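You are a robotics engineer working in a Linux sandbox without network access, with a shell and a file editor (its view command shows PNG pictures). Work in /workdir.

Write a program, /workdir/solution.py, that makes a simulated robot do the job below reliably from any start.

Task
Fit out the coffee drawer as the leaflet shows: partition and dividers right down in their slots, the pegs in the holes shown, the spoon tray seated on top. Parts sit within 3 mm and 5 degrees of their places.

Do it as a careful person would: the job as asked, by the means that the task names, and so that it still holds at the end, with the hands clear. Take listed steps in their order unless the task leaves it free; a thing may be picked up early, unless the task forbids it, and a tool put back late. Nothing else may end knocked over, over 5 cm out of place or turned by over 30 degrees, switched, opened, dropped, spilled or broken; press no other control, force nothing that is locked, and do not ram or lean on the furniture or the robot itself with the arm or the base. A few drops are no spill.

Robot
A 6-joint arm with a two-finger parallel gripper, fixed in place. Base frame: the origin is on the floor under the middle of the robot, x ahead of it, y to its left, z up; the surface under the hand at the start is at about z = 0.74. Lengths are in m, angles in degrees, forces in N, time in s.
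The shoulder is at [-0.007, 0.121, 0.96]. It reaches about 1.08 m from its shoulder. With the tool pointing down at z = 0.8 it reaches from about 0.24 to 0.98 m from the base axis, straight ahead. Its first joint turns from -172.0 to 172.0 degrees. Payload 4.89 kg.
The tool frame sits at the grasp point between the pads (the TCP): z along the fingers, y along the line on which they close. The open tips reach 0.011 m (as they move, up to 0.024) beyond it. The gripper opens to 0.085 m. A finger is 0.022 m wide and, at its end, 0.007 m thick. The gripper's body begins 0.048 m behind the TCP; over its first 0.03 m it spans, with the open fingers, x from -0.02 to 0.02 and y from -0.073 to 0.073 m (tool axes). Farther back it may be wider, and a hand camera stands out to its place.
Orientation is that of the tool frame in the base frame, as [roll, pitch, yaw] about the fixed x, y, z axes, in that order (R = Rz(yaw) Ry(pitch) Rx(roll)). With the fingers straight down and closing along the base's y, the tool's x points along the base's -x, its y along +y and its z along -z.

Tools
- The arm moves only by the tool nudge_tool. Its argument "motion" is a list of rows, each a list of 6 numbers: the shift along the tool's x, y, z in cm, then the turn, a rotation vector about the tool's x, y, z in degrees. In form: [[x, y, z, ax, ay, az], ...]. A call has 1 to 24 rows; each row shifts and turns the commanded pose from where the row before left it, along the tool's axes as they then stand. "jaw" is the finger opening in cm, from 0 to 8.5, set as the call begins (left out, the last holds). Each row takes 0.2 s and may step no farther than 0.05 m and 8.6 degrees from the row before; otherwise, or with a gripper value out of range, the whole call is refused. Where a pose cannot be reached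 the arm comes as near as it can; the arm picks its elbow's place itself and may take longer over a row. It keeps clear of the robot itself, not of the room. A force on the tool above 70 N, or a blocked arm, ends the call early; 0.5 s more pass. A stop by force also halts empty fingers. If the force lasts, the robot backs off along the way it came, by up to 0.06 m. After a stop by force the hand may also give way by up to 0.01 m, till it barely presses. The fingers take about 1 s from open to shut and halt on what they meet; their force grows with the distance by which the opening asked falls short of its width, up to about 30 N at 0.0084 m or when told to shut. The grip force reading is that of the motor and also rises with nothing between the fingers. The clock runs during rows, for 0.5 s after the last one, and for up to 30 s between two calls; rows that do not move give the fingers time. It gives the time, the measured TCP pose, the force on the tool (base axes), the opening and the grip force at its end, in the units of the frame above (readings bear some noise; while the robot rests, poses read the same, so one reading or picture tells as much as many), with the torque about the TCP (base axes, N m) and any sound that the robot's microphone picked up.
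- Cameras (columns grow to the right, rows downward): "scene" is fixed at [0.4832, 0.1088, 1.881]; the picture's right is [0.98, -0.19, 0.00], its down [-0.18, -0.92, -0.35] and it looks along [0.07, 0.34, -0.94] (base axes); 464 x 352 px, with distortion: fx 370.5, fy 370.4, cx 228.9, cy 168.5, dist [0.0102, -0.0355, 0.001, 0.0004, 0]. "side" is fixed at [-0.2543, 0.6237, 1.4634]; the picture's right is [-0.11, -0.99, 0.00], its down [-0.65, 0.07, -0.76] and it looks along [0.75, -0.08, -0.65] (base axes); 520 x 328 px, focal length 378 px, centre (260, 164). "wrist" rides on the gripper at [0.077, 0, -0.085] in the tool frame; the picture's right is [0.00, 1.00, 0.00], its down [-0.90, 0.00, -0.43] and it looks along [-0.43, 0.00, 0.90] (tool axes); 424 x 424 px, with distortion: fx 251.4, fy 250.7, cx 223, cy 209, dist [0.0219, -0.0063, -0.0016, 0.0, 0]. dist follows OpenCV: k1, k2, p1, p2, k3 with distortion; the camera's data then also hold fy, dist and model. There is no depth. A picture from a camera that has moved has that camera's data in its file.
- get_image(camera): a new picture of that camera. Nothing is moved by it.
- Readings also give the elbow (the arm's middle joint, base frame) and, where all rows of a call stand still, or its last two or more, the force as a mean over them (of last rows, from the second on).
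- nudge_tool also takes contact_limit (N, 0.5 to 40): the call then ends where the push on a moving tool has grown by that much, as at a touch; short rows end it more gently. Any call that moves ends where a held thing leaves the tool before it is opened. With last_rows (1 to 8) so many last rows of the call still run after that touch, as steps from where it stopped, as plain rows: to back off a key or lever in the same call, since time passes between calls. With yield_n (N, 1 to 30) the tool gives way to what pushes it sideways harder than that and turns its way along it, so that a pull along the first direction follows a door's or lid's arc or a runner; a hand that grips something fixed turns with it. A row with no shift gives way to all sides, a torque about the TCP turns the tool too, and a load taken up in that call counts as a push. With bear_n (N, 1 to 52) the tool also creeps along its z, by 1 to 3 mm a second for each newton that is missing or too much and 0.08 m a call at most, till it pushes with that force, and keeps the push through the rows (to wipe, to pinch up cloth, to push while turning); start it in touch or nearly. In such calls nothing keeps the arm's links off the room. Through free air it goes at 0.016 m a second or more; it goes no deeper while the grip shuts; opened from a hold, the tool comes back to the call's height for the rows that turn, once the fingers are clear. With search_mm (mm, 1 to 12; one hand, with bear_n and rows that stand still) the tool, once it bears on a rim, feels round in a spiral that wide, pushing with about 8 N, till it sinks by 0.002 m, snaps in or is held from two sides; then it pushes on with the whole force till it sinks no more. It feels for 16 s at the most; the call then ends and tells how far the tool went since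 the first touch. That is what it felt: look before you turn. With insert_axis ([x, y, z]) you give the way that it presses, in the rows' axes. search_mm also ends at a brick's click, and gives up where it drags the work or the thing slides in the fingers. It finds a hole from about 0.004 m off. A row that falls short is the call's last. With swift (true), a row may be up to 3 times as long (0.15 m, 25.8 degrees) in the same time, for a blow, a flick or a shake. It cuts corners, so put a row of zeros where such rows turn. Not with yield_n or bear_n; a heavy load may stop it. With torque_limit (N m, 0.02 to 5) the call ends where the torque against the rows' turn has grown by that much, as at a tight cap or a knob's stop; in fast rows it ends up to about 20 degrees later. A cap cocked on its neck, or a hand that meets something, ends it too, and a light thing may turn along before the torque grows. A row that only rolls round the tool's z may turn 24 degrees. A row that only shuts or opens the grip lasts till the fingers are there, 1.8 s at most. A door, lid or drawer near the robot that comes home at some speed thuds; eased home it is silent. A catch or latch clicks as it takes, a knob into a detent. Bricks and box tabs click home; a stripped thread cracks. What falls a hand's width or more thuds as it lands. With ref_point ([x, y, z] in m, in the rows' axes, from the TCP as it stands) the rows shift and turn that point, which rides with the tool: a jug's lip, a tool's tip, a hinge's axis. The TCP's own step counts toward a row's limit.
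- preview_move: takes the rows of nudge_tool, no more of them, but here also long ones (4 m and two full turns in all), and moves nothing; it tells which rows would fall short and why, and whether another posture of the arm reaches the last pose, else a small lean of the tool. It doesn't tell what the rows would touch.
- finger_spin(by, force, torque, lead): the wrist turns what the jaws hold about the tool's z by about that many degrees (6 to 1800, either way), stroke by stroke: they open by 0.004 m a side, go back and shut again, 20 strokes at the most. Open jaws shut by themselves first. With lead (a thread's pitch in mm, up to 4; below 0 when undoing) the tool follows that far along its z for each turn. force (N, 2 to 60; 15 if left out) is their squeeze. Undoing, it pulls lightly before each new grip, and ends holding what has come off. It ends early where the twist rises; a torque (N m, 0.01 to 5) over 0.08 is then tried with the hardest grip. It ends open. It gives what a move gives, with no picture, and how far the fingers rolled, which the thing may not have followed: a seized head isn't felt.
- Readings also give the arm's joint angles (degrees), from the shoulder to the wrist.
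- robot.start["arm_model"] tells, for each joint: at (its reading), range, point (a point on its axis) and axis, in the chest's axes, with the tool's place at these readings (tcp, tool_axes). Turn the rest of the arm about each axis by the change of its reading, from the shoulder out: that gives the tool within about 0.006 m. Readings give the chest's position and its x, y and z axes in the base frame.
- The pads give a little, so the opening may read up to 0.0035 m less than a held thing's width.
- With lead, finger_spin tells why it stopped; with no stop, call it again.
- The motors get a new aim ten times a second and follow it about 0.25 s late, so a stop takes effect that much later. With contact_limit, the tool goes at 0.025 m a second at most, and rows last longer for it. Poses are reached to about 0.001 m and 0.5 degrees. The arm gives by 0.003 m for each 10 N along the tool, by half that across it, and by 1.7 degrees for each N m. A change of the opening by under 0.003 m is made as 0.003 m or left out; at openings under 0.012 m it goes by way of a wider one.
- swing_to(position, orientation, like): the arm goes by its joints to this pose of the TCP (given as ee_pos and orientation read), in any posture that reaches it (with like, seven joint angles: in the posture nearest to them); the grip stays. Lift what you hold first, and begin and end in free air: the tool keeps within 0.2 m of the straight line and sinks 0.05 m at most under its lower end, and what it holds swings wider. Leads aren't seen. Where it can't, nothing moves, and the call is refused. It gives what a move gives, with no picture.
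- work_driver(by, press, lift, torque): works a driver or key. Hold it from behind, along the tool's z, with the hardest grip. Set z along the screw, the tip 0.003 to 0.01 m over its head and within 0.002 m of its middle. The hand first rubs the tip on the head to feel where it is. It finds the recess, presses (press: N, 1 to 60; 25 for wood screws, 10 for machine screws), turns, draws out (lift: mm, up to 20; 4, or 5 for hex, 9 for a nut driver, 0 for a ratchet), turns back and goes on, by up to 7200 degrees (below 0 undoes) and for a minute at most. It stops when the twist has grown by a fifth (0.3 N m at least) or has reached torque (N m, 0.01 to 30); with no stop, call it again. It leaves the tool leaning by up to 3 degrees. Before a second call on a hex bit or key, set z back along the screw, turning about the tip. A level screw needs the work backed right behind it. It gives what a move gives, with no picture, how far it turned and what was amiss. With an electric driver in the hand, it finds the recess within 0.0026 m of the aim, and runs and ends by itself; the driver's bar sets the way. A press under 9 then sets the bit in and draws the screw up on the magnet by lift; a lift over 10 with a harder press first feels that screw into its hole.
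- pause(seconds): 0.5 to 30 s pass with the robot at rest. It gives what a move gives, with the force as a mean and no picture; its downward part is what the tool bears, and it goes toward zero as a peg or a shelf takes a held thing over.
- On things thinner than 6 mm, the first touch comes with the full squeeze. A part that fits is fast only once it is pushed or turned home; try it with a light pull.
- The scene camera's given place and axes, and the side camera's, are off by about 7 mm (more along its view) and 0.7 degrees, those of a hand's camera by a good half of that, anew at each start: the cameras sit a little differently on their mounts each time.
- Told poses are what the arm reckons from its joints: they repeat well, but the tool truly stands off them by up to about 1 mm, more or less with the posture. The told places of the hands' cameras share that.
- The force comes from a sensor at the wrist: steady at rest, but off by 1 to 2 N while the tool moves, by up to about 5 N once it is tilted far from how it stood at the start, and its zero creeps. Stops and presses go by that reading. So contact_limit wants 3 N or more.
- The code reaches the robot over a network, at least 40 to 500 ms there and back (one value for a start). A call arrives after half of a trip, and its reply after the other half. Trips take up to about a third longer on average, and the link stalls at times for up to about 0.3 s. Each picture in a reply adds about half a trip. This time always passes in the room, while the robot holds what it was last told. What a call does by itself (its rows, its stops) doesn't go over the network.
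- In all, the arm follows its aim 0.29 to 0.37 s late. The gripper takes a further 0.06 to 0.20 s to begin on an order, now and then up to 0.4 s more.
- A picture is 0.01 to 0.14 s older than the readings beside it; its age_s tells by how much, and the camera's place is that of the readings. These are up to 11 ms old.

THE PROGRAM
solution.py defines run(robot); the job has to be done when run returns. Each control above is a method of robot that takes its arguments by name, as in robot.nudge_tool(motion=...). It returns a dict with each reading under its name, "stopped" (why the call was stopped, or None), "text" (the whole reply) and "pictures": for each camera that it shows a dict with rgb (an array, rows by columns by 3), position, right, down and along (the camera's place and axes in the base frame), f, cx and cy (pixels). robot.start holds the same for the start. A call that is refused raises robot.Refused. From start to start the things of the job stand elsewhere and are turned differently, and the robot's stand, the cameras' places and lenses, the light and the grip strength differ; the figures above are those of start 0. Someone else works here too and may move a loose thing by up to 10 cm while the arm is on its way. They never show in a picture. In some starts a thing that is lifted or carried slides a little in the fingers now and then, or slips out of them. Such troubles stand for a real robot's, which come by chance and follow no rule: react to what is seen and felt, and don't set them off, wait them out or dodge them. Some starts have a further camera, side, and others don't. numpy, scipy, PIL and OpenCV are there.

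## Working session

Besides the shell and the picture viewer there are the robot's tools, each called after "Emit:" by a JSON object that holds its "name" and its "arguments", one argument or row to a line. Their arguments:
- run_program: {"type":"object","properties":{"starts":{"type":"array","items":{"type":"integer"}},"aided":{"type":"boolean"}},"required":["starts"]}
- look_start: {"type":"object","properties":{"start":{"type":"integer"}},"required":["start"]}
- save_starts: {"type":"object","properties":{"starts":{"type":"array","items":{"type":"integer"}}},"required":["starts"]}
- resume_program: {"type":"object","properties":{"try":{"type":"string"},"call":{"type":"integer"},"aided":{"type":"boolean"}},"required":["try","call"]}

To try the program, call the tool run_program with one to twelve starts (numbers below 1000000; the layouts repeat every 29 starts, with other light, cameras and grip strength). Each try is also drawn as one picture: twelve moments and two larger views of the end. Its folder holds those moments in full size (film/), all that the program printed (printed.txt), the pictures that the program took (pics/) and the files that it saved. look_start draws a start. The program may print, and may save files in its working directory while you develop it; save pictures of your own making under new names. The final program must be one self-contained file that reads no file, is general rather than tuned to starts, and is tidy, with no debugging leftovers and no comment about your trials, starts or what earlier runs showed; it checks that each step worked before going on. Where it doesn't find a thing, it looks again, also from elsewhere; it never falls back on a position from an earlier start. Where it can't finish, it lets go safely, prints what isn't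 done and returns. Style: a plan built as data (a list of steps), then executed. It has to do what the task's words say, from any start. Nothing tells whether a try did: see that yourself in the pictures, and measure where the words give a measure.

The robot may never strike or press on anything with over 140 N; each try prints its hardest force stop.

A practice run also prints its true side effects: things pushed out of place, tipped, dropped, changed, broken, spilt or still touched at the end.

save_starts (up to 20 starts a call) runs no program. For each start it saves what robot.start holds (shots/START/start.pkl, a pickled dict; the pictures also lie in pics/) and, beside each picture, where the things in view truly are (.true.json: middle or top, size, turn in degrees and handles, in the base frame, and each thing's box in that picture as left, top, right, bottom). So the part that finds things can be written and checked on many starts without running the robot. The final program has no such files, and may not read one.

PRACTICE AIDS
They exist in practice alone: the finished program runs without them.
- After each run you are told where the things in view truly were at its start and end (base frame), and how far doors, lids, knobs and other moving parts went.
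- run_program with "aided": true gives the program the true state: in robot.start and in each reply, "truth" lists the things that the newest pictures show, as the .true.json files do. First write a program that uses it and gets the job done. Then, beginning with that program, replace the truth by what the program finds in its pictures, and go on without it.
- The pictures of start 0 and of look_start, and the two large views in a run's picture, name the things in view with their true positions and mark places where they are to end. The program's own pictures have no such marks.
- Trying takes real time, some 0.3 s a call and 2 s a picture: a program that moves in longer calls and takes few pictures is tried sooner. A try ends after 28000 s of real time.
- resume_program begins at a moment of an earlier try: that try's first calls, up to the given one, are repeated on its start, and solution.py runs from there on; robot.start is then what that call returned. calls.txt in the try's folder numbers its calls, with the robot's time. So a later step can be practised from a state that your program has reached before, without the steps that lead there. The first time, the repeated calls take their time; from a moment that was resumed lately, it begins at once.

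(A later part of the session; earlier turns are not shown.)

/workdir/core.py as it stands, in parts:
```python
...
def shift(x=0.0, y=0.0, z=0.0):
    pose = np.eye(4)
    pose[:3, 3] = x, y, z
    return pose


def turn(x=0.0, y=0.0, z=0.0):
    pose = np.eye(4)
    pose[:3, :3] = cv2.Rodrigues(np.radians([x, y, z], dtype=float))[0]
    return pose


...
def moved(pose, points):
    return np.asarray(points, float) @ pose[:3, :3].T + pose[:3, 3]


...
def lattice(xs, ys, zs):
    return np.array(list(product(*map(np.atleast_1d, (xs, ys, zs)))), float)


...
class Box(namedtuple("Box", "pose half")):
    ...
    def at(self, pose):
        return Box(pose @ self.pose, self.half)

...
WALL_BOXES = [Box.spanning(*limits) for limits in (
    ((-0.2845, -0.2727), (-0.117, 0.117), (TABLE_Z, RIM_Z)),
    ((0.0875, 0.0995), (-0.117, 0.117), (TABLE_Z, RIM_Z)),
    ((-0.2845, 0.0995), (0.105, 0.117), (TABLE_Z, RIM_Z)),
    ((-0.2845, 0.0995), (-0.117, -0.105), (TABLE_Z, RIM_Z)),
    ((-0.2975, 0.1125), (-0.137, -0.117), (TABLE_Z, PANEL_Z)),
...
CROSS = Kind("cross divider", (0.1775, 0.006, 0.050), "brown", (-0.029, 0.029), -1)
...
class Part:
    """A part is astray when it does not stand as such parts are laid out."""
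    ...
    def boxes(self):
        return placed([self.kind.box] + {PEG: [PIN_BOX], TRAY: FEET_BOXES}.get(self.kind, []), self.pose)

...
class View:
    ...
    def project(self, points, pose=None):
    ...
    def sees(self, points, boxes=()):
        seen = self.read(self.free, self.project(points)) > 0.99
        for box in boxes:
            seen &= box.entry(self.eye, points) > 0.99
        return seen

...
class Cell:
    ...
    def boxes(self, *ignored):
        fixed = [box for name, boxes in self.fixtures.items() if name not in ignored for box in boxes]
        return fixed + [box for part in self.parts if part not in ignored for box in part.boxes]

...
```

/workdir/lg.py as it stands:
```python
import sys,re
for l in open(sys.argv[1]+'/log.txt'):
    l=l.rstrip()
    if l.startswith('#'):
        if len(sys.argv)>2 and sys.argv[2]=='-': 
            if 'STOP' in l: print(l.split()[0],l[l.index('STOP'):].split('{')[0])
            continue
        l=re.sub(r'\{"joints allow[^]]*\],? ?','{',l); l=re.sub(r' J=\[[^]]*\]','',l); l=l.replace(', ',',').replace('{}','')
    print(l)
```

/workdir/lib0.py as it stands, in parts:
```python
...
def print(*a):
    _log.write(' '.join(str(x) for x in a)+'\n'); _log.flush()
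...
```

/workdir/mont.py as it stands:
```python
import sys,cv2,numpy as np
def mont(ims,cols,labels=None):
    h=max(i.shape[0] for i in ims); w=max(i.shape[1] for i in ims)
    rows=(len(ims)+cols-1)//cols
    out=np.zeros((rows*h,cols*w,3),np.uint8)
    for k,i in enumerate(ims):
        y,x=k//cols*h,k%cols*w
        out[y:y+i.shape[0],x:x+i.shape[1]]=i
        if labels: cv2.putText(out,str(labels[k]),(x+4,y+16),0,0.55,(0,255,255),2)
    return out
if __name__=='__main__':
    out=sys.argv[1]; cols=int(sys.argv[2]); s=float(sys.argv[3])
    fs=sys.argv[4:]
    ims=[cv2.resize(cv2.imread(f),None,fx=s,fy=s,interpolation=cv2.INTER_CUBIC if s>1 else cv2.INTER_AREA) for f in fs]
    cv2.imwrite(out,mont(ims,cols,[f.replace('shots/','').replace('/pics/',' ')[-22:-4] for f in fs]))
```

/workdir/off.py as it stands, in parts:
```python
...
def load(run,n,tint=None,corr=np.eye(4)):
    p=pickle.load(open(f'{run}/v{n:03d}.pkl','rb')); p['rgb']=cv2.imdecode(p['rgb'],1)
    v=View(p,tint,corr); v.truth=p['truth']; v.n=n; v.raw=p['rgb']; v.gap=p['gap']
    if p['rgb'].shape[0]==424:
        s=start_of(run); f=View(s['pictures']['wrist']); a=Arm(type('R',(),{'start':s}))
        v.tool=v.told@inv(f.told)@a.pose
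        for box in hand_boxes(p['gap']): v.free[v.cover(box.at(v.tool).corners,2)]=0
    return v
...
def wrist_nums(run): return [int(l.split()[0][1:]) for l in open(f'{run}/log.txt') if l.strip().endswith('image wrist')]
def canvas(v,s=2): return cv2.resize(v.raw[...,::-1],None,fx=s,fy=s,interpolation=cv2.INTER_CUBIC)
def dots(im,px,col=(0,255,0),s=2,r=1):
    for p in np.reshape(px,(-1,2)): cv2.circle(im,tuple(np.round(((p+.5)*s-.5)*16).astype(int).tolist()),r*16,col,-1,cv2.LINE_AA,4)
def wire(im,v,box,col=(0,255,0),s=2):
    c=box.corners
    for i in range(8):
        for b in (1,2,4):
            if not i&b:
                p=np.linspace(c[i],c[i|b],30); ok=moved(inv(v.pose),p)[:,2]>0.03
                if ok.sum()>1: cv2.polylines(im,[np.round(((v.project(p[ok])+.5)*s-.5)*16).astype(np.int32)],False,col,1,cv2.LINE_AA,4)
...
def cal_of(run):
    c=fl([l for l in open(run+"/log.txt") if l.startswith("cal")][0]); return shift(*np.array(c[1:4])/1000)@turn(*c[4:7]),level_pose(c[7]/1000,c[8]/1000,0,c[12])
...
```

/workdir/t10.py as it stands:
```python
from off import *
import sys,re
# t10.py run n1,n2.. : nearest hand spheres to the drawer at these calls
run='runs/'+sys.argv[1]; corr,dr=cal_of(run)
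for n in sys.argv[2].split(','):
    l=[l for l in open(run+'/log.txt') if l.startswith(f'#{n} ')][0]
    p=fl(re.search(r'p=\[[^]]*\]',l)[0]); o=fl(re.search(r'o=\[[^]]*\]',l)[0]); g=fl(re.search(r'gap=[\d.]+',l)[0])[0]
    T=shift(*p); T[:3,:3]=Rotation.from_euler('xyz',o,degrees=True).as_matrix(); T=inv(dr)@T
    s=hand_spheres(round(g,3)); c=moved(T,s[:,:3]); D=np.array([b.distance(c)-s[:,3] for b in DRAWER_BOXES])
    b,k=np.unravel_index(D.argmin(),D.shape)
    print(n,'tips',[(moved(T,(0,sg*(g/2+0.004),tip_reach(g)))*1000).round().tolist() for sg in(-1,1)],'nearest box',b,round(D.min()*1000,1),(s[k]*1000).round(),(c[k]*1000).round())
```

```bash
cd /workdir && cat > t11.py <<'E'
from off import *
import sys
run='runs/'+sys.argv[1]; corr,dr=cal_of(run); ims=[]
for n in sys.argv[2].split(','):
    v=load(run,int(n),corr=corr); im=canvas(v,2)
    if len(sys.argv)<4:
        for b in WALL_BOXES: wire(im,v,b.at(dr))
    ims.append(im)
while len(ims)%2: ims.append(ims[0]*0)
cv2.imwrite('v/a.png',np.vstack([np.hstack(ims[i:i+2]) for i in range(0,len(ims),2)]))
E
python3 t11.py 025_start25 246,248,250,252
```

```text
(no output)
```

View /workdir/v/a.png

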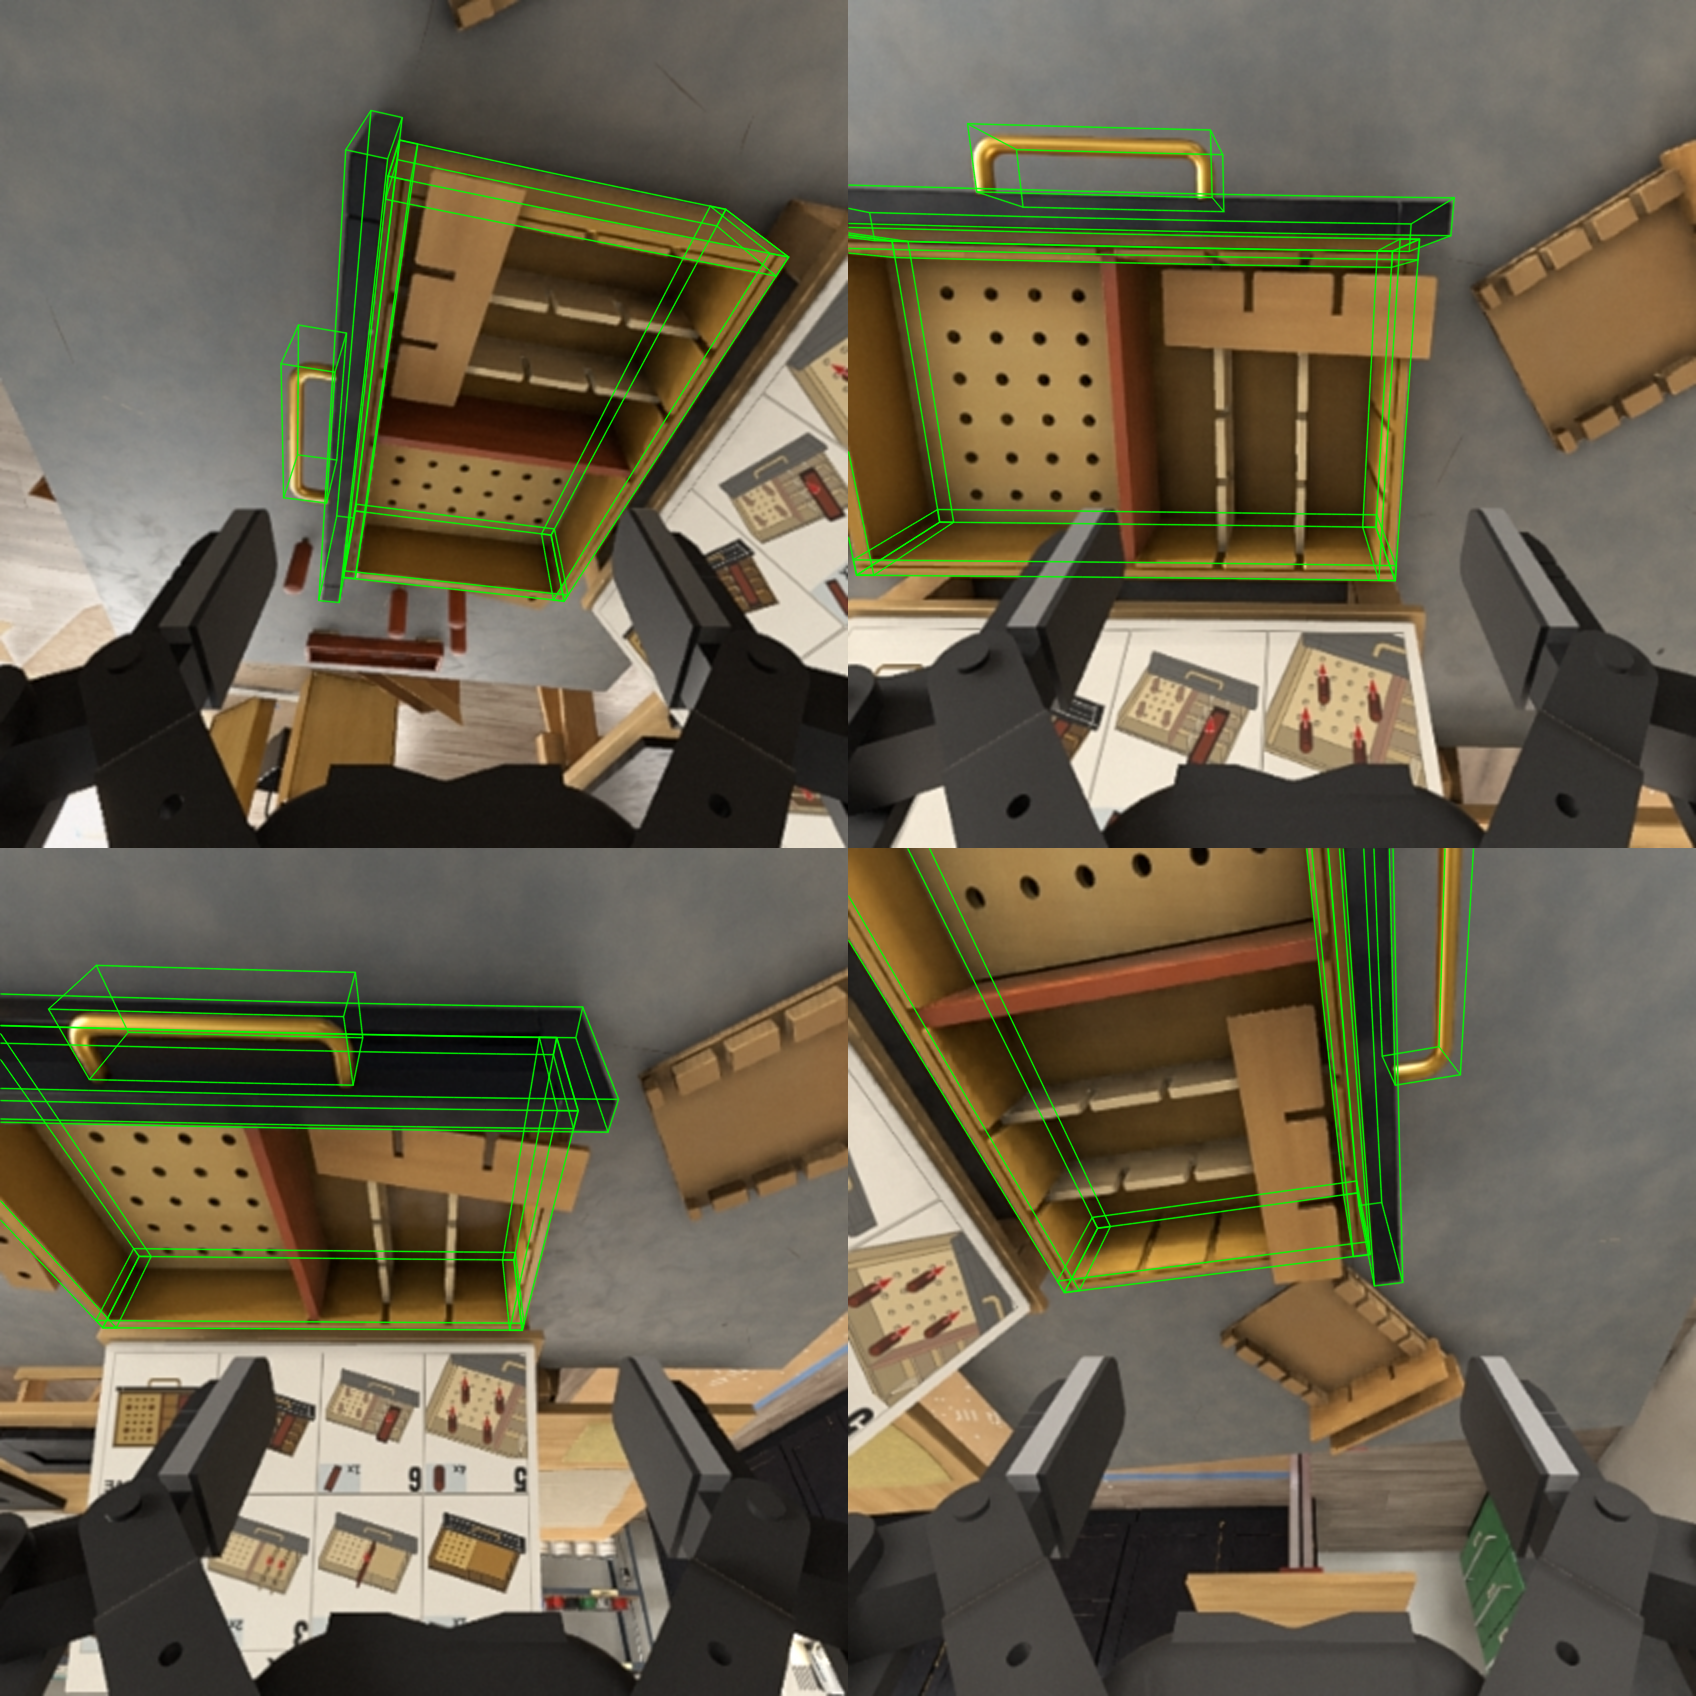

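```bash
cd /workdir && cat > t12.py <<'E'
from off import *
import sys
run='runs/025_start25'; corr,dr=cal_of(run); ims=[]
# rectify onto the plane y=-0.117 (inner face of panel) and y=-0.111 for views that look to the front
for n in wrist_nums(run):
    v=load(run,n,corr=corr); e=moved(inv(dr),v.eye)
    pts=moved(dr,lattice(np.linspace(-0.3,0.11,20),-0.117,0.83)); s=v.sees(pts)
    if e[1]>0.0 and s.mean()>0.4: print(n,(e*1000).round(),s.mean())
E
python3 t12.py; python3 t10.py 025_start25 258,266,274,282,290,298
```

```text
258 tips [[-246.0, -30.0, 837.0], [-247.0, -110.0, 841.0]] nearest box 4 4.0 [-8. 40. 12.  4.] [-255. -109.  842.]
266 tips [[-246.0, -109.0, 842.0], [-246.0, -29.0, 837.0]] nearest box 4 4.4 [  8. -40.  12.   4.] [-255. -109.  842.]
274 tips [[-250.0, -109.0, 845.0], [-250.0, -29.0, 841.0]] nearest box 4 4.2 [ -8. -40.  12.   4.] [-242. -109.  843.]
282 tips [[-265.0, -30.0, 841.0], [-266.0, -110.0, 845.0]] nearest box 4 3.8 [-8. 40. 12.  4.] [-274. -109.  843.]
290 tips [[-266.0, -110.0, 845.0], [-265.0, -30.0, 841.0]] nearest box 4 3.7 [  8. -40.  12.   4.] [-274. -109.  843.]
298 tips [[-251.0, -29.0, 841.0], [-251.0, -110.0, 845.0]] nearest box 4 3.8 [ 8. 40. 12.  4.] [-243. -109.  843.]
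```

```bash
cd /workdir && cat > t12.py <<'E'
from off import *
import sys
run='runs/025_start25'; corr,dr=cal_of(run); ims=[]
def crop(n,pt,half=45,s=9):
    v=load(run,n,corr=corr); c=v.project(moved(dr,pt)).round().astype(int); print(n,(moved(inv(dr),v.eye)*1000).round())
    im=canvas(v,s)
    for z,col in ((0.816,(255,0,0)),(0.826,(0,255,0)),(0.836,(0,255,255)),(0.846,(0,0,255))):
        for y in (-0.105,-0.111,-0.117):
            dots(im,v.project(moved(dr,lattice(np.arange(-0.2845,0.1,0.03),y,z))),col,s,2)
    x0,y0=np.clip(c-half,0,424-2*half)*s
    return im[y0:y0+2*half*s,x0:x0+2*half*s]
ims=[crop(246,(-0.27,-0.11,0.83)),crop(248,(-0.26,-0.11,0.83)),crop(252,(-0.27,-0.11,0.83)),crop(248,(0.0,-0.11,0.83))]
cv2.imwrite('v/a.png',np.vstack([np.hstack(ims[i:i+2]) for i in range(0,len(ims),2)]))
E
python3 t12.py
```

```text
246 [-362. -101. 1113.]
248 [-208.  -83. 1152.]
252 [ -53.  -96. 1114.]
248 [-208.  -83. 1152.]
```

View /workdir/v/a.png

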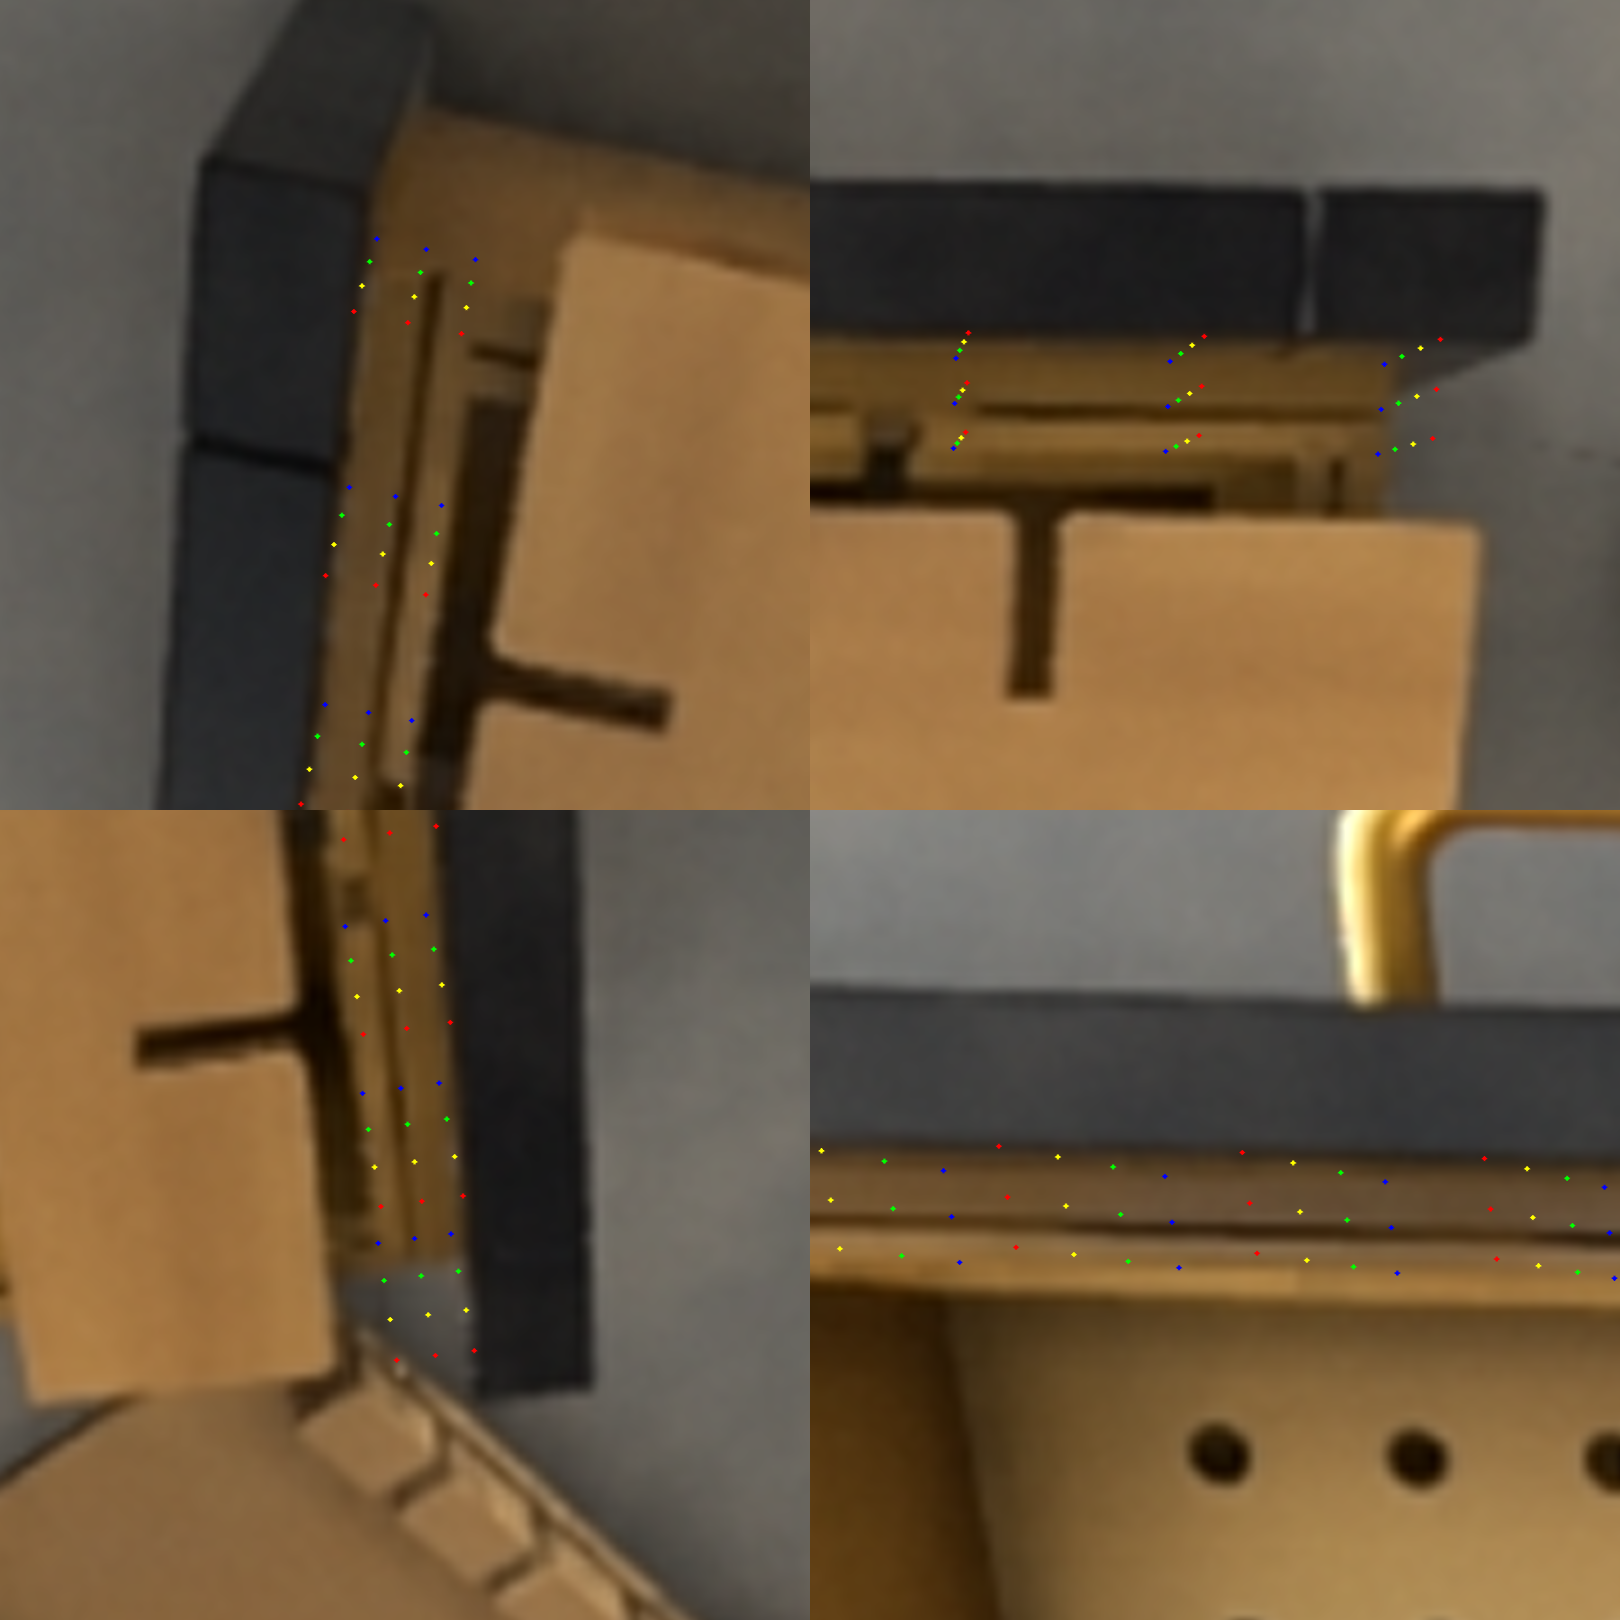

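```bash
cd /workdir && python3 lg.py runs/025_start25 | grep -E '^#(25[5-9]|26[3-7]|27[2-4]|28[0-2]|30[3-9]|34[2-7]) ' | cut -c1-250; grep ^cal runs/025_start25/log.txt
```

```text
#255 nudge rows=1 {'jaw': 7.2} t=547.8 p=[0.4359,0.165,1.0639] o=[-180.0,0.1,-126.9] F=[0.6,0.7,-0.5] M=[-0.1,0.13,-0.02] gap=0.0724 g=0.1  {'mean force': [0.42,0.67,-0.37],"joints allow a turn about the tool's z of": [220.0,-120.0]}
#256 nudge rows=19  t=552.4 p=[0.3535,0.4911,0.8909] o=[177.1,-19.8,-36.3] F=[1.3,-0.4,-1.0] M=[0.01,0.14,-0.01] gap=0.0724 g=0.0  
#257 nudge rows=13 {'contact_limit': 6} t=555.2 p=[0.3602,0.4845,0.8543] o=[177.0,-19.7,-36.3] F=[0.7,0.5,-0.4] M=[-0.08,0.06,-0.02] gap=0.0724 g=0.1 STOP stopped in row 11: the force on the tool changed by as much as was asked; the commanded pose no
#258 nudge rows=5 {'contact_limit': 4} t=556.3 p=[0.3605,0.4848,0.8541] o=[176.9,-19.7,-36.3] F=[0.5,0.5,-0.6] M=[-0.08,0.01,-0.01] gap=0.0724 g=0.2 STOP stopped in row 3: the force on the tool changed by as much as was asked; the commanded pose now 
#259 nudge rows=3  t=557.7 p=[0.3532,0.4918,0.8911] o=[177.2,-19.8,-36.3] F=[0.6,-0.2,-1.9] M=[-0.03,0.03,-0.04] gap=0.0724 g=0.0  
#263 nudge rows=1 {'jaw': 7.2} t=567.3 p=[0.4349,0.1666,1.0655] o=[-179.9,-0.2,-126.8] F=[0.4,0.8,-0.3] M=[-0.12,0.07,-0.02] gap=0.0724 g=0.1  {'mean force': [0.37,0.69,-0.23],"joints allow a turn about the tool's z of": [220.0,-120.0]}
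#264 nudge rows=19  t=572.0 p=[0.354,0.4916,0.8903] o=[-177.0,19.7,143.7] F=[0.5,-0.6,-1.0] M=[0.03,0.03,0.0] gap=0.0724 g=0.1  
#265 nudge rows=13 {'contact_limit': 6} t=574.7 p=[0.3607,0.4848,0.8542] o=[-176.9,19.7,143.7] F=[0.3,0.5,0.4] M=[-0.04,0.0,0.0] gap=0.0724 g=0.0 STOP stopped in row 11: the force on the tool changed by as much as was asked; the commanded pose now li
#266 nudge rows=5 {'contact_limit': 4} t=575.8 p=[0.3609,0.485,0.8542] o=[-176.9,19.7,143.7] F=[1.1,-0.3,0.3] M=[0.06,0.1,0.01] gap=0.0724 g=0.0 STOP stopped in row 2: the force on the tool changed by as much as was asked; the commanded pose now lies
#267 nudge rows=3  t=577.2 p=[0.354,0.4922,0.8914] o=[-177.1,19.7,143.7] F=[1.0,0.0,-1.4] M=[-0.03,0.1,-0.06] gap=0.0724 g=0.0  
#272 nudge rows=20  t=591.5 p=[0.384,0.4681,0.8845] o=[-176.3,-40.3,140.6] F=[-1.1,1.1,1.7] M=[-0.2,-0.29,0.04] gap=0.0724 g=0.1  
#273 nudge rows=13 {'contact_limit': 6} t=594.1 p=[0.37,0.4778,0.8547] o=[-175.9,-40.3,140.5] F=[-1.1,1.4,3.2] M=[-0.22,-0.31,0.01] gap=0.0724 g=0.2 STOP stopped in row 10: the force on the tool changed by as much as was asked; the commanded pose now
#274 nudge rows=6 {'contact_limit': 4} t=595.2 p=[0.37,0.478,0.8547] o=[-176.0,-40.3,140.5] F=[-1.1,1.6,2.9] M=[-0.26,-0.29,0.05] gap=0.0724 g=0.2 STOP stopped in row 3: the force on the tool changed by as much as was asked; the commanded pose now li
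#280 nudge rows=20  t=611.0 p=[0.3267,0.5108,0.8869] o=[176.3,-39.6,-34.9] F=[0.1,-1.6,-2.5] M=[0.03,-0.18,0.1] gap=0.0724 g=0.0  
#281 nudge rows=12 {'contact_limit': 6} t=613.6 p=[0.341,0.499,0.8551] o=[176.2,-39.6,-34.9] F=[0.1,-1.0,-1.9] M=[-0.04,-0.16,0.09] gap=0.0724 g=0.1 STOP stopped in row 10: the force on the tool changed by as much as was asked; the commanded pose now
#282 nudge rows=5 {'contact_limit': 4} t=614.7 p=[0.3413,0.499,0.8549] o=[176.1,-39.6,-34.9] F=[-0.1,-1.0,-1.6] M=[-0.06,-0.16,0.07] gap=0.0724 g=0.1 STOP stopped in row 3: the force on the tool changed by as much as was asked; the commanded pose now
#303 nudge rows=1 {'jaw': 7.2} t=664.8 p=[0.4349,0.1654,1.0643] o=[179.9,-0.1,-127.1] F=[0.2,1.3,-0.1] M=[-0.2,0.04,0.0] gap=0.0724 g=0.1  {'mean force': [0.09,1.13,-0.15],"joints allow a turn about the tool's z of": [220.0,-120.0]}
#304 nudge rows=18  t=669.2 p=[0.3337,0.5064,0.9003] o=[177.3,-9.6,-36.8] F=[0.5,-0.5,0.2] M=[0.08,0.08,-0.01] gap=0.0724 g=0.0  
#305 nudge rows=13 {'contact_limit': 6} t=672.6 p=[0.3367,0.5013,0.854] o=[177.2,-9.6,-36.9] F=[0.9,0.8,1.4] M=[-0.12,0.06,0.01] gap=0.0724 g=0.7  {'mean force': [0.87,0.71,1.14],"joints allow a turn about the tool's z of": [260.0,-80.0]}
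#306 nudge rows=1 {'jaw': 0.0} t=674.9 p=[0.3367,0.501,0.8533] o=[177.2,-9.5,-36.9] F=[0.5,0.5,-0.5] M=[-0.07,0.11,-0.01] gap=0.0497 g=24.3  {'mean force': [0.44,0.27,0.25],"joints allow a turn about the tool's z of": [260.0,-80.0]}
#307 nudge rows=11 {'contact_limit': 20} t=677.9 p=[0.3364,0.5012,0.883] o=[177.2,-9.5,-36.9] F=[1.2,0.6,-1.4] M=[-0.1,0.17,-0.05] gap=0.0497 g=24.7  {'mean force': [0.98,0.43,-1.61],"joints allow a turn about the tool's z of": [260.0,-80.0]}
#308 nudge rows=3  t=679.3 p=[0.3364,0.5012,0.8832] o=[177.2,-9.5,-36.9] F=[0.6,0.8,-1.7] M=[-0.13,0.08,-0.04] gap=0.0497 g=24.0  
#309 nudge rows=24  t=683.2 p=[0.4573,0.3188,0.9919] o=[-165.0,32.7,-84.9] F=[-1.3,-1.3,0.6] M=[0.11,-0.15,-0.1] gap=0.0049 g=1.3 STOP stopped in row 16: the held thing left the tool; the commanded pose is now the measured one {'stopped in row 16': '
#342 nudge rows=1 {'jaw': 7.2} t=760.4 p=[0.4349,0.166,1.0637] o=[-179.8,0.1,-126.7] F=[-0.1,0.5,-0.4] M=[-0.1,-0.03,-0.05] gap=0.0724 g=0.0  {'mean force': [-0.03,0.52,-0.31],"joints allow a turn about the tool's z of": [220.0,-120.0]}
#343 nudge rows=24  t=766.0 p=[0.4636,0.2107,0.8138] o=[172.3,-40.3,138.3] F=[-1.8,0.3,2.9] M=[-0.25,-0.38,-0.13] gap=0.0724 g=0.0  
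#344 nudge rows=2  t=767.2 p=[0.4668,0.213,0.8022] o=[172.2,-40.1,138.3] F=[-2.1,0.3,2.7] M=[-0.22,-0.4,-0.13] gap=0.0724 g=0.0  
#345 nudge rows=12 {'contact_limit': 6} t=770.4 p=[0.4554,0.2314,0.7648] o=[172.2,-40.1,138.3] F=[-1.4,1.0,2.8] M=[-0.32,-0.35,-0.04] gap=0.0724 g=0.0  {'mean force': [-1.38,0.85,2.62],"joints allow a turn about the tool's z of": [140.0,-200.0]}
#346 nudge rows=1 {'jaw': 0.0} t=772.1 p=[0.4567,0.2303,0.7704] o=[171.1,-40.4,138.9] F=[-2.8,-3.6,12.1] M=[-0.18,-0.2,-0.09] gap=0.0 g=14.7 STOP stopped in row 1: the held thing left the tool; the commanded pose is now the measured one {'mean force'
#347 nudge rows=1 {'jaw': 7.2} t=774.5 p=[0.4567,0.2303,0.77] o=[171.3,-40.4,138.8] F=[-2.0,0.3,2.1] M=[-0.2,-0.36,-0.15] gap=0.0724 g=0.1  {'mean force': [-1.73,0.29,2.39],"joints allow a turn about the tool's z of": [140.0,-200.0]}
cal 7 [-0.7, -2.1, -6.0] [-0.09, 0.31, -0.16] [603.0, 389.0, -0.5] [0.0, 0.0, -36.87] 0.1429
```

```bash
cd /workdir && python3 lg.py runs/025_start24 | grep -B1 -E 'as was asked' | grep '^#' | sed -E 's/ gap=.*STOP/ STOP/; s/ gap=.*//; s/: the force.*//' | cut -c1-170 | head -50
```

```text
#50 nudge rows=10  t=122.1 p=[0.469,0.5854,0.9406] o=[-179.9,-0.4,-137.1] F=[0.2,-0.7,-1.4] M=[0.1,0.03,-0.01]
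#51 nudge rows=19 {'contact_limit': 10} t=126.0 p=[0.4691,0.5855,0.8938] o=[-180.0,-0.4,-137.1] F=[0.6,-0.2,-1.0] M=[0.15,-0.05,-0.02] STOP stopped in row 15
#65 nudge rows=13 {'contact_limit': 12} t=155.5 p=[0.5969,0.4468,0.8208] o=[-179.9,-0.3,-137.0] F=[-0.1,-0.9,-0.8] M=[0.16,-0.05,0.02] STOP stopped in row 11
#92 nudge rows=9  t=221.2 p=[0.4695,0.5865,0.9198] o=[-179.9,0.3,-137.1] F=[0.9,0.1,-1.6] M=[-0.02,0.11,0.0]
#93 nudge rows=19 {'contact_limit': 10} t=225.1 p=[0.4697,0.5866,0.8734] o=[180.0,0.2,-137.0] F=[1.0,0.1,-1.0] M=[0.05,0.08,0.02] STOP stopped in row 15
#106 nudge rows=13 {'contact_limit': 12} t=251.6 p=[0.5535,0.4952,0.8002] o=[179.8,0.4,-137.0] F=[0.3,-0.1,0.0] M=[0.06,0.05,0.05] STOP stopped in row 11
#133 nudge rows=12  t=317.5 p=[0.4687,0.5853,0.9203] o=[-179.9,0.0,-137.0] F=[0.4,0.0,-1.5] M=[-0.02,0.06,-0.01]
#134 nudge rows=19 {'contact_limit': 10} t=321.4 p=[0.4689,0.5854,0.8738] o=[-179.9,0.1,-137.0] F=[0.7,-0.3,0.0] M=[0.06,0.06,0.0] STOP stopped in row 15
#148 nudge rows=13 {'contact_limit': 12} t=349.6 p=[0.5131,0.5382,0.8006] o=[-179.9,0.1,-137.0] F=[0.4,-0.9,-0.5] M=[0.19,0.03,0.02] STOP stopped in row 11
#180 nudge rows=1  t=425.9 p=[0.4543,0.4442,0.9399] o=[179.9,-0.3,132.7] F=[0.1,0.0,-0.9] M=[0.01,0.01,-0.03]
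#181 nudge rows=19 {'contact_limit': 10} t=429.9 p=[0.4541,0.4442,0.8947] o=[179.9,-0.3,132.8] F=[0.5,-0.1,0.3] M=[0.06,0.06,0.03] STOP stopped in row 15
#228 nudge rows=11  t=551.5 p=[0.4551,0.4433,0.9399] o=[179.8,-0.2,133.1] F=[0.3,-0.5,-1.0] M=[0.08,0.02,-0.01]
#229 nudge rows=19 {'contact_limit': 10} t=555.2 p=[0.4555,0.4435,0.8958] o=[179.8,-0.1,133.2] F=[0.8,-0.1,-0.3] M=[-0.04,0.07,-0.02] STOP stopped in row 15
#236 nudge rows=7 {'contact_limit': 4} t=568.1 p=[0.5479,0.5297,0.8731] o=[-179.9,-5.0,132.8] F=[0.4,-0.2,-1.0] M=[0.04,0.07,0.0]
#237 nudge rows=14 {'contact_limit': 3} t=570.3 p=[0.5495,0.5277,0.8733] o=[-179.9,-5.2,132.8] F=[0.0,0.5,-1.1] M=[0.06,0.13,0.01] STOP stopped in row 7
#242 nudge rows=6 {'contact_limit': 6} t=581.9 p=[0.546,0.5319,0.8248] o=[-179.9,0.1,133.0] F=[-0.9,-1.2,-2.4] M=[-0.04,0.0,0.12] STOP stopped in row 5
#244 nudge rows=10 {'contact_limit': 12} t=586.5 p=[0.546,0.532,0.8019] o=[180.0,-0.1,133.5] F=[0.7,0.2,-0.5] M=[0.03,0.1,-0.02] STOP stopped in row 8
#310 nudge rows=22  t=752.0 p=[0.4544,0.443,0.9462] o=[180.0,0.3,133.1] F=[1.0,-0.1,-1.8] M=[0.0,0.14,-0.05]
#311 nudge rows=19 {'contact_limit': 10} t=755.8 p=[0.4549,0.4433,0.9014] o=[179.9,0.0,133.2] F=[0.9,-0.2,-0.4] M=[0.06,0.12,-0.02] STOP stopped in row 15
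#318 nudge rows=8 {'contact_limit': 4} t=769.4 p=[0.5862,0.5649,0.8794] o=[-179.8,-5.0,132.9] F=[0.5,0.4,-0.1] M=[-0.05,0.05,-0.04]
#319 nudge rows=14 {'contact_limit': 3} t=771.8 p=[0.5887,0.5624,0.8794] o=[-179.9,-5.0,132.9] F=[-0.1,1.3,-1.0] M=[0.03,0.07,-0.01] STOP stopped in row 8
#325 nudge rows=10 {'contact_limit': 12} t=786.4 p=[0.585,0.5662,0.8075] o=[179.9,0.1,132.9] F=[1.4,0.4,0.5] M=[-0.03,0.2,-0.02] STOP stopped in row 9
#394 nudge rows=23  t=967.9 p=[0.4052,0.4426,0.8933] o=[-179.8,48.4,-137.1] F=[4.4,0.6,-1.0] M=[-0.03,0.31,0.31]
#395 nudge rows=19 {'contact_limit': 6} t=971.9 p=[0.4052,0.4429,0.8434] o=[179.8,48.8,-136.9] F=[4.7,1.0,-1.3] M=[-0.02,0.28,0.32] STOP stopped in row 16
#396 nudge rows=7 {'contact_limit': 6} t=973.4 p=[0.405,0.4429,0.8432] o=[179.9,48.8,-136.8] F=[4.1,0.9,-0.9] M=[-0.01,0.17,0.27] STOP stopped in row 3
#417 nudge rows=4  t=1047.1 p=[0.7103,0.1054,0.8412] o=[-179.9,-39.8,-167.4] F=[-1.5,1.1,-0.1] M=[-0.1,-0.2,0.06]
#418 nudge rows=19 {'contact_limit': 6} t=1051.1 p=[0.7104,0.1055,0.7917] o=[-179.9,-39.9,-167.4] F=[-1.0,1.6,0.3] M=[-0.16,-0.12,0.1] STOP stopped in row 15
#419 nudge rows=6 {'contact_limit': 6} t=1052.5 p=[0.7104,0.1055,0.7916] o=[-179.9,-39.9,-167.4] F=[-0.3,1.6,1.9] M=[-0.16,0.02,0.09] STOP stopped in row 3
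#437 nudge rows=21  t=1103.0 p=[0.4549,0.4427,0.9464] o=[-179.9,-0.2,133.2] F=[1.3,-0.1,-0.8] M=[0.01,0.15,-0.03]
#438 nudge rows=19 {'contact_limit': 10} t=1106.9 p=[0.4555,0.443,0.9018] o=[179.9,0.1,132.6] F=[1.2,0.4,-0.3] M=[-0.07,0.15,-0.02] STOP stopped in row 15
#445 nudge rows=7 {'contact_limit': 4} t=1119.4 p=[0.5095,0.4943,0.8793] o=[180.0,-4.8,133.2] F=[1.2,-0.2,-0.6] M=[0.02,0.14,0.0]
#446 nudge rows=13 {'contact_limit': 3} t=1121.8 p=[0.5127,0.4911,0.8794] o=[180.0,-5.0,133.2] F=[0.3,1.8,-1.2] M=[-0.08,0.17,0.02] STOP stopped in row 8
#452 nudge rows=10 {'contact_limit': 12} t=1136.4 p=[0.5092,0.4948,0.808] o=[-180.0,0.0,133.2] F=[1.5,-0.2,-0.5] M=[0.06,0.16,-0.03] STOP stopped in row 9
#468 nudge rows=17  t=1183.8 p=[0.6767,0.4389,0.8583] o=[179.9,0.0,178.1] F=[1.5,0.4,-0.8] M=[-0.08,0.18,-0.01]
#469 nudge rows=14 {'contact_limit': 4} t=1186.7 p=[0.6766,0.439,0.8278] o=[179.9,0.0,178.1] F=[1.8,0.5,-0.3] M=[-0.06,0.17,-0.01] STOP stopped in row 11
#470 nudge rows=6 {'contact_limit': 4} t=1188.1 p=[0.6766,0.439,0.8278] o=[179.9,0.0,178.1] F=[2.0,0.6,-0.1] M=[-0.09,0.19,-0.02] STOP stopped in row 3
#473 nudge rows=7 {'contact_limit': 6} t=1193.8 p=[0.6779,0.4612,0.8364] o=[179.9,0.0,178.1] F=[1.6,0.5,-1.3] M=[-0.1,0.21,-0.01]
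#474 nudge rows=10 {'contact_limit': 5} t=1195.8 p=[0.6776,0.4616,0.826] o=[179.9,-0.1,178.1] F=[1.1,0.6,-0.3] M=[-0.05,0.22,0.0] STOP stopped in row 5
#491 nudge rows=16  t=1240.9 p=[0.7212,0.3916,0.8592] o=[179.9,0.1,163.0] F=[1.0,0.1,-0.4] M=[-0.02,0.09,-0.02]
#492 nudge rows=14 {'contact_limit': 4} t=1243.9 p=[0.7217,0.392,0.8286] o=[179.9,0.1,163.0] F=[1.7,0.4,0.1] M=[-0.01,0.18,0.0] STOP stopped in row 10
#493 nudge rows=6 {'contact_limit': 4} t=1245.3 p=[0.7217,0.392,0.8286] o=[179.9,0.1,163.0] F=[1.6,0.4,-0.2] M=[-0.04,0.17,0.0] STOP stopped in row 2
#496 nudge rows=7 {'contact_limit': 6} t=1251.0 p=[0.7437,0.3907,0.8375] o=[179.9,0.0,163.0] F=[1.5,0.5,-0.9] M=[-0.08,0.19,-0.01]
#497 nudge rows=11 {'contact_limit': 5} t=1253.0 p=[0.7434,0.3911,0.8263] o=[180.0,0.0,163.0] F=[1.3,0.6,-0.7] M=[-0.06,0.22,-0.02] STOP stopped in row 6
#553 nudge rows=11  t=1411.5 p=[0.5853,0.1529,0.8214] o=[-180.0,-39.9,132.9] F=[0.0,1.7,1.6] M=[-0.31,-0.11,0.07]
#554 nudge rows=19 {'contact_limit': 4} t=1415.3 p=[0.5845,0.1535,0.7727] o=[179.9,-39.9,132.9] F=[0.7,1.9,2.0] M=[-0.3,-0.04,0.07] STOP stopped in row 15
#555 nudge rows=7 {'contact_limit': 4} t=1416.7 p=[0.5847,0.1534,0.7726] o=[179.9,-39.9,132.9] F=[0.7,2.0,2.4] M=[-0.3,-0.07,0.07] STOP stopped in row 3
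#573 nudge rows=23  t=1464.2 p=[0.6282,0.3982,0.8576] o=[-180.0,19.8,132.6] F=[1.4,-0.2,-2.4] M=[-0.07,0.11,-0.04]
#574 nudge rows=14 {'contact_limit': 4} t=1467.1 p=[0.6283,0.3975,0.8265] o=[-180.0,19.9,132.6] F=[1.5,-0.3,-1.2] M=[-0.07,0.08,-0.03] STOP stopped in row 10
#575 nudge rows=6 {'contact_limit': 4} t=1468.5 p=[0.6282,0.3975,0.8265] o=[-180.0,19.8,132.6] F=[1.9,-0.3,-1.0] M=[-0.03,0.13,-0.04] STOP stopped in row 3
#578 nudge rows=8 {'contact_limit': 6} t=1474.4 p=[0.6046,0.3979,0.8359] o=[179.8,20.2,133.0] F=[1.9,0.2,-2.0] M=[-0.1,0.18,-0.08]
```

```bash
cd /workdir && python3 -c "
from off import *
P=shift(-.2078,-.0717,.8163)@turn(-92.35,8.73,7.76); print(P.round(3)); print((Part(CROSS,P).boxes[0].corners*1000).round())
for g in ([45.9,21.8,0],[78,23.1,0],[69.2,20,0],[42.5,21.8,0]):
  for s in (1,-1): print(g,(moved(P,np.array(g)/1000*(s,-1,1))*1000).round(1))
v=load('runs/025_start25',248); 
corr,dr=cal_of('runs/025_start25')
for t in v.truth: print(t)
" | cut -c1-250; python3 t10.py 025_start25 305,306
```

```text
[[ 0.983 -0.181  0.006 -0.208]
 [-0.015 -0.045  0.999 -0.072]
 [-0.181 -0.982 -0.047  0.816]
 [ 0.     0.     0.     1.   ]]
[[-295.  -95.  836.]
 [-294.  -45.  834.]
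 [-296.  -95.  831.]
 [-295.  -46.  828.]
 [-120.  -98.  804.]
 [-120.  -48.  802.]
 [-121.  -98.  798.]
 [-121.  -48.  796.]]
[45.9, 21.8, 0] [-158.7  -71.4  829.4]
[45.9, 21.8, 0] [-249.  -70.  846.]
[78, 23.1, 0] [-126.9  -71.8  824.9]
[78, 23.1, 0] [-280.3  -69.5  853.1]
[69.2, 20, 0] [-136.1  -71.8  823.4]
[69.2, 20, 0] [-272.2  -69.8  848.5]
[42.5, 21.8, 0] [-162.1  -71.4  830. ]
[42.5, 21.8, 0] [-245.6  -70.1  845.4]
{'name': 'coffee drawer', 'centre': [0.513, 0.422, 0.793], 'size': [0.41, 0.289, 0.106], 'yaw': -37.0, 'tilt': 0, 'foot_top_z': [0.74, 0.846], 'handles': [[0.431, 0.314, 0.831]]}
{'name': 'drawer partition', 'centre': [0.53, 0.445, 0.787], 'size': [0.216, 0.009, 0.07], 'yaw': 53.0, 'tilt': 0, 'foot_top_z': [0.752, 0.822]}
{'name': 'long divider', 'centre': [0.478, 0.484, 0.777], 'size': [0.216, 0.006, 0.05], 'yaw': 53.0, 'tilt': 0, 'foot_top_z': [0.752, 0.802]}
{'name': 'long divider', 'centre': [0.431, 0.52, 0.777], 'size': [0.216, 0.006, 0.05], 'yaw': 53.0, 'tilt': 0, 'foot_top_z': [0.752, 0.802]}
{'name': 'cross divider', 'centre': [0.394, 0.457, 0.816], 'size': [0.178, 0.006, 0.05], 'yaw': -38.0, 'tilt': 90, 'foot_top_z': [0.796, 0.836]}
{'name': 'cross divider', 'centre': [0.117, 0.615, 0.771], 'size': [0.178, 0.006, 0.05], 'yaw': 86.0, 'tilt': 0, 'foot_top_z': [0.746, 0.796]}
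{'name': 'cross divider', 'centre': [0.081, 0.617, 0.771], 'size': [0.178, 0.006, 0.05], 'yaw': 86.0, 'tilt': 0, 'foot_top_z': [0.746, 0.796]}
{'name': 'saucer peg', 'centre': [0.629, 0.155, 0.774], 'size': [0.022, 0.022, 0.069], 'yaw': 151.0, 'tilt': 0, 'foot_top_z': [0.74, 0.809]}
{'name': 'saucer peg', 'centre': [0.761, 0.293, 0.783], 'size': [0.022, 0.022, 0.069], 'yaw': -50.0, 'tilt': 0, 'foot_top_z': [0.749, 0.818]}
{'name': 'saucer peg', 'centre': [0.766, 0.207, 0.774], 'size': [0.022, 0.022, 0.069], 'yaw': 44.0, 'tilt': 0, 'foot_top_z': [0.74, 0.809]}
{'name': 'saucer peg', 'centre': [0.841, 0.257, 0.774], 'size': [0.022, 0.022, 0.069], 'yaw': 159.0, 'tilt': 0, 'foot_top_z': [0.74, 0.809]}
{'name': 'spoon tray', 'centre': [0.885, 0.1, 0.754], 'size': [0.056, 0.2, 0.028], 'yaw': 145.0, 'tilt': 0, 'foot_top_z': [0.74, 0.768]}
{'name': 'leaflet', 'centre': [0.681, 0.645, 0.949], 'size': [0.42, 0.193, 0.265], 'yaw': -37.0, 'tilt': 0, 'foot_top_z': [0.816, 1.081]}
{'name': 'slotted divider holder', 'centre': [0.171, 0.611, 0.75], 'size': [0.21, 0.16, 0.02], 'yaw': -4.0, 'tilt': 0, 'foot_top_z': [0.74, 0.76]}
305 tips [[-277.0, -31.0, 837.0], [-278.0, -111.0, 840.0]] nearest box 4 3.0 [ 8. 40. 12.  4.] [-271. -110.  845.]
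306 tips [[-277.0, -42.0, 831.0], [-277.0, -100.0, 834.0]] nearest box 0 3.5 [ -8. -29.  18.   4.] [-285.  -42.  833.]
```

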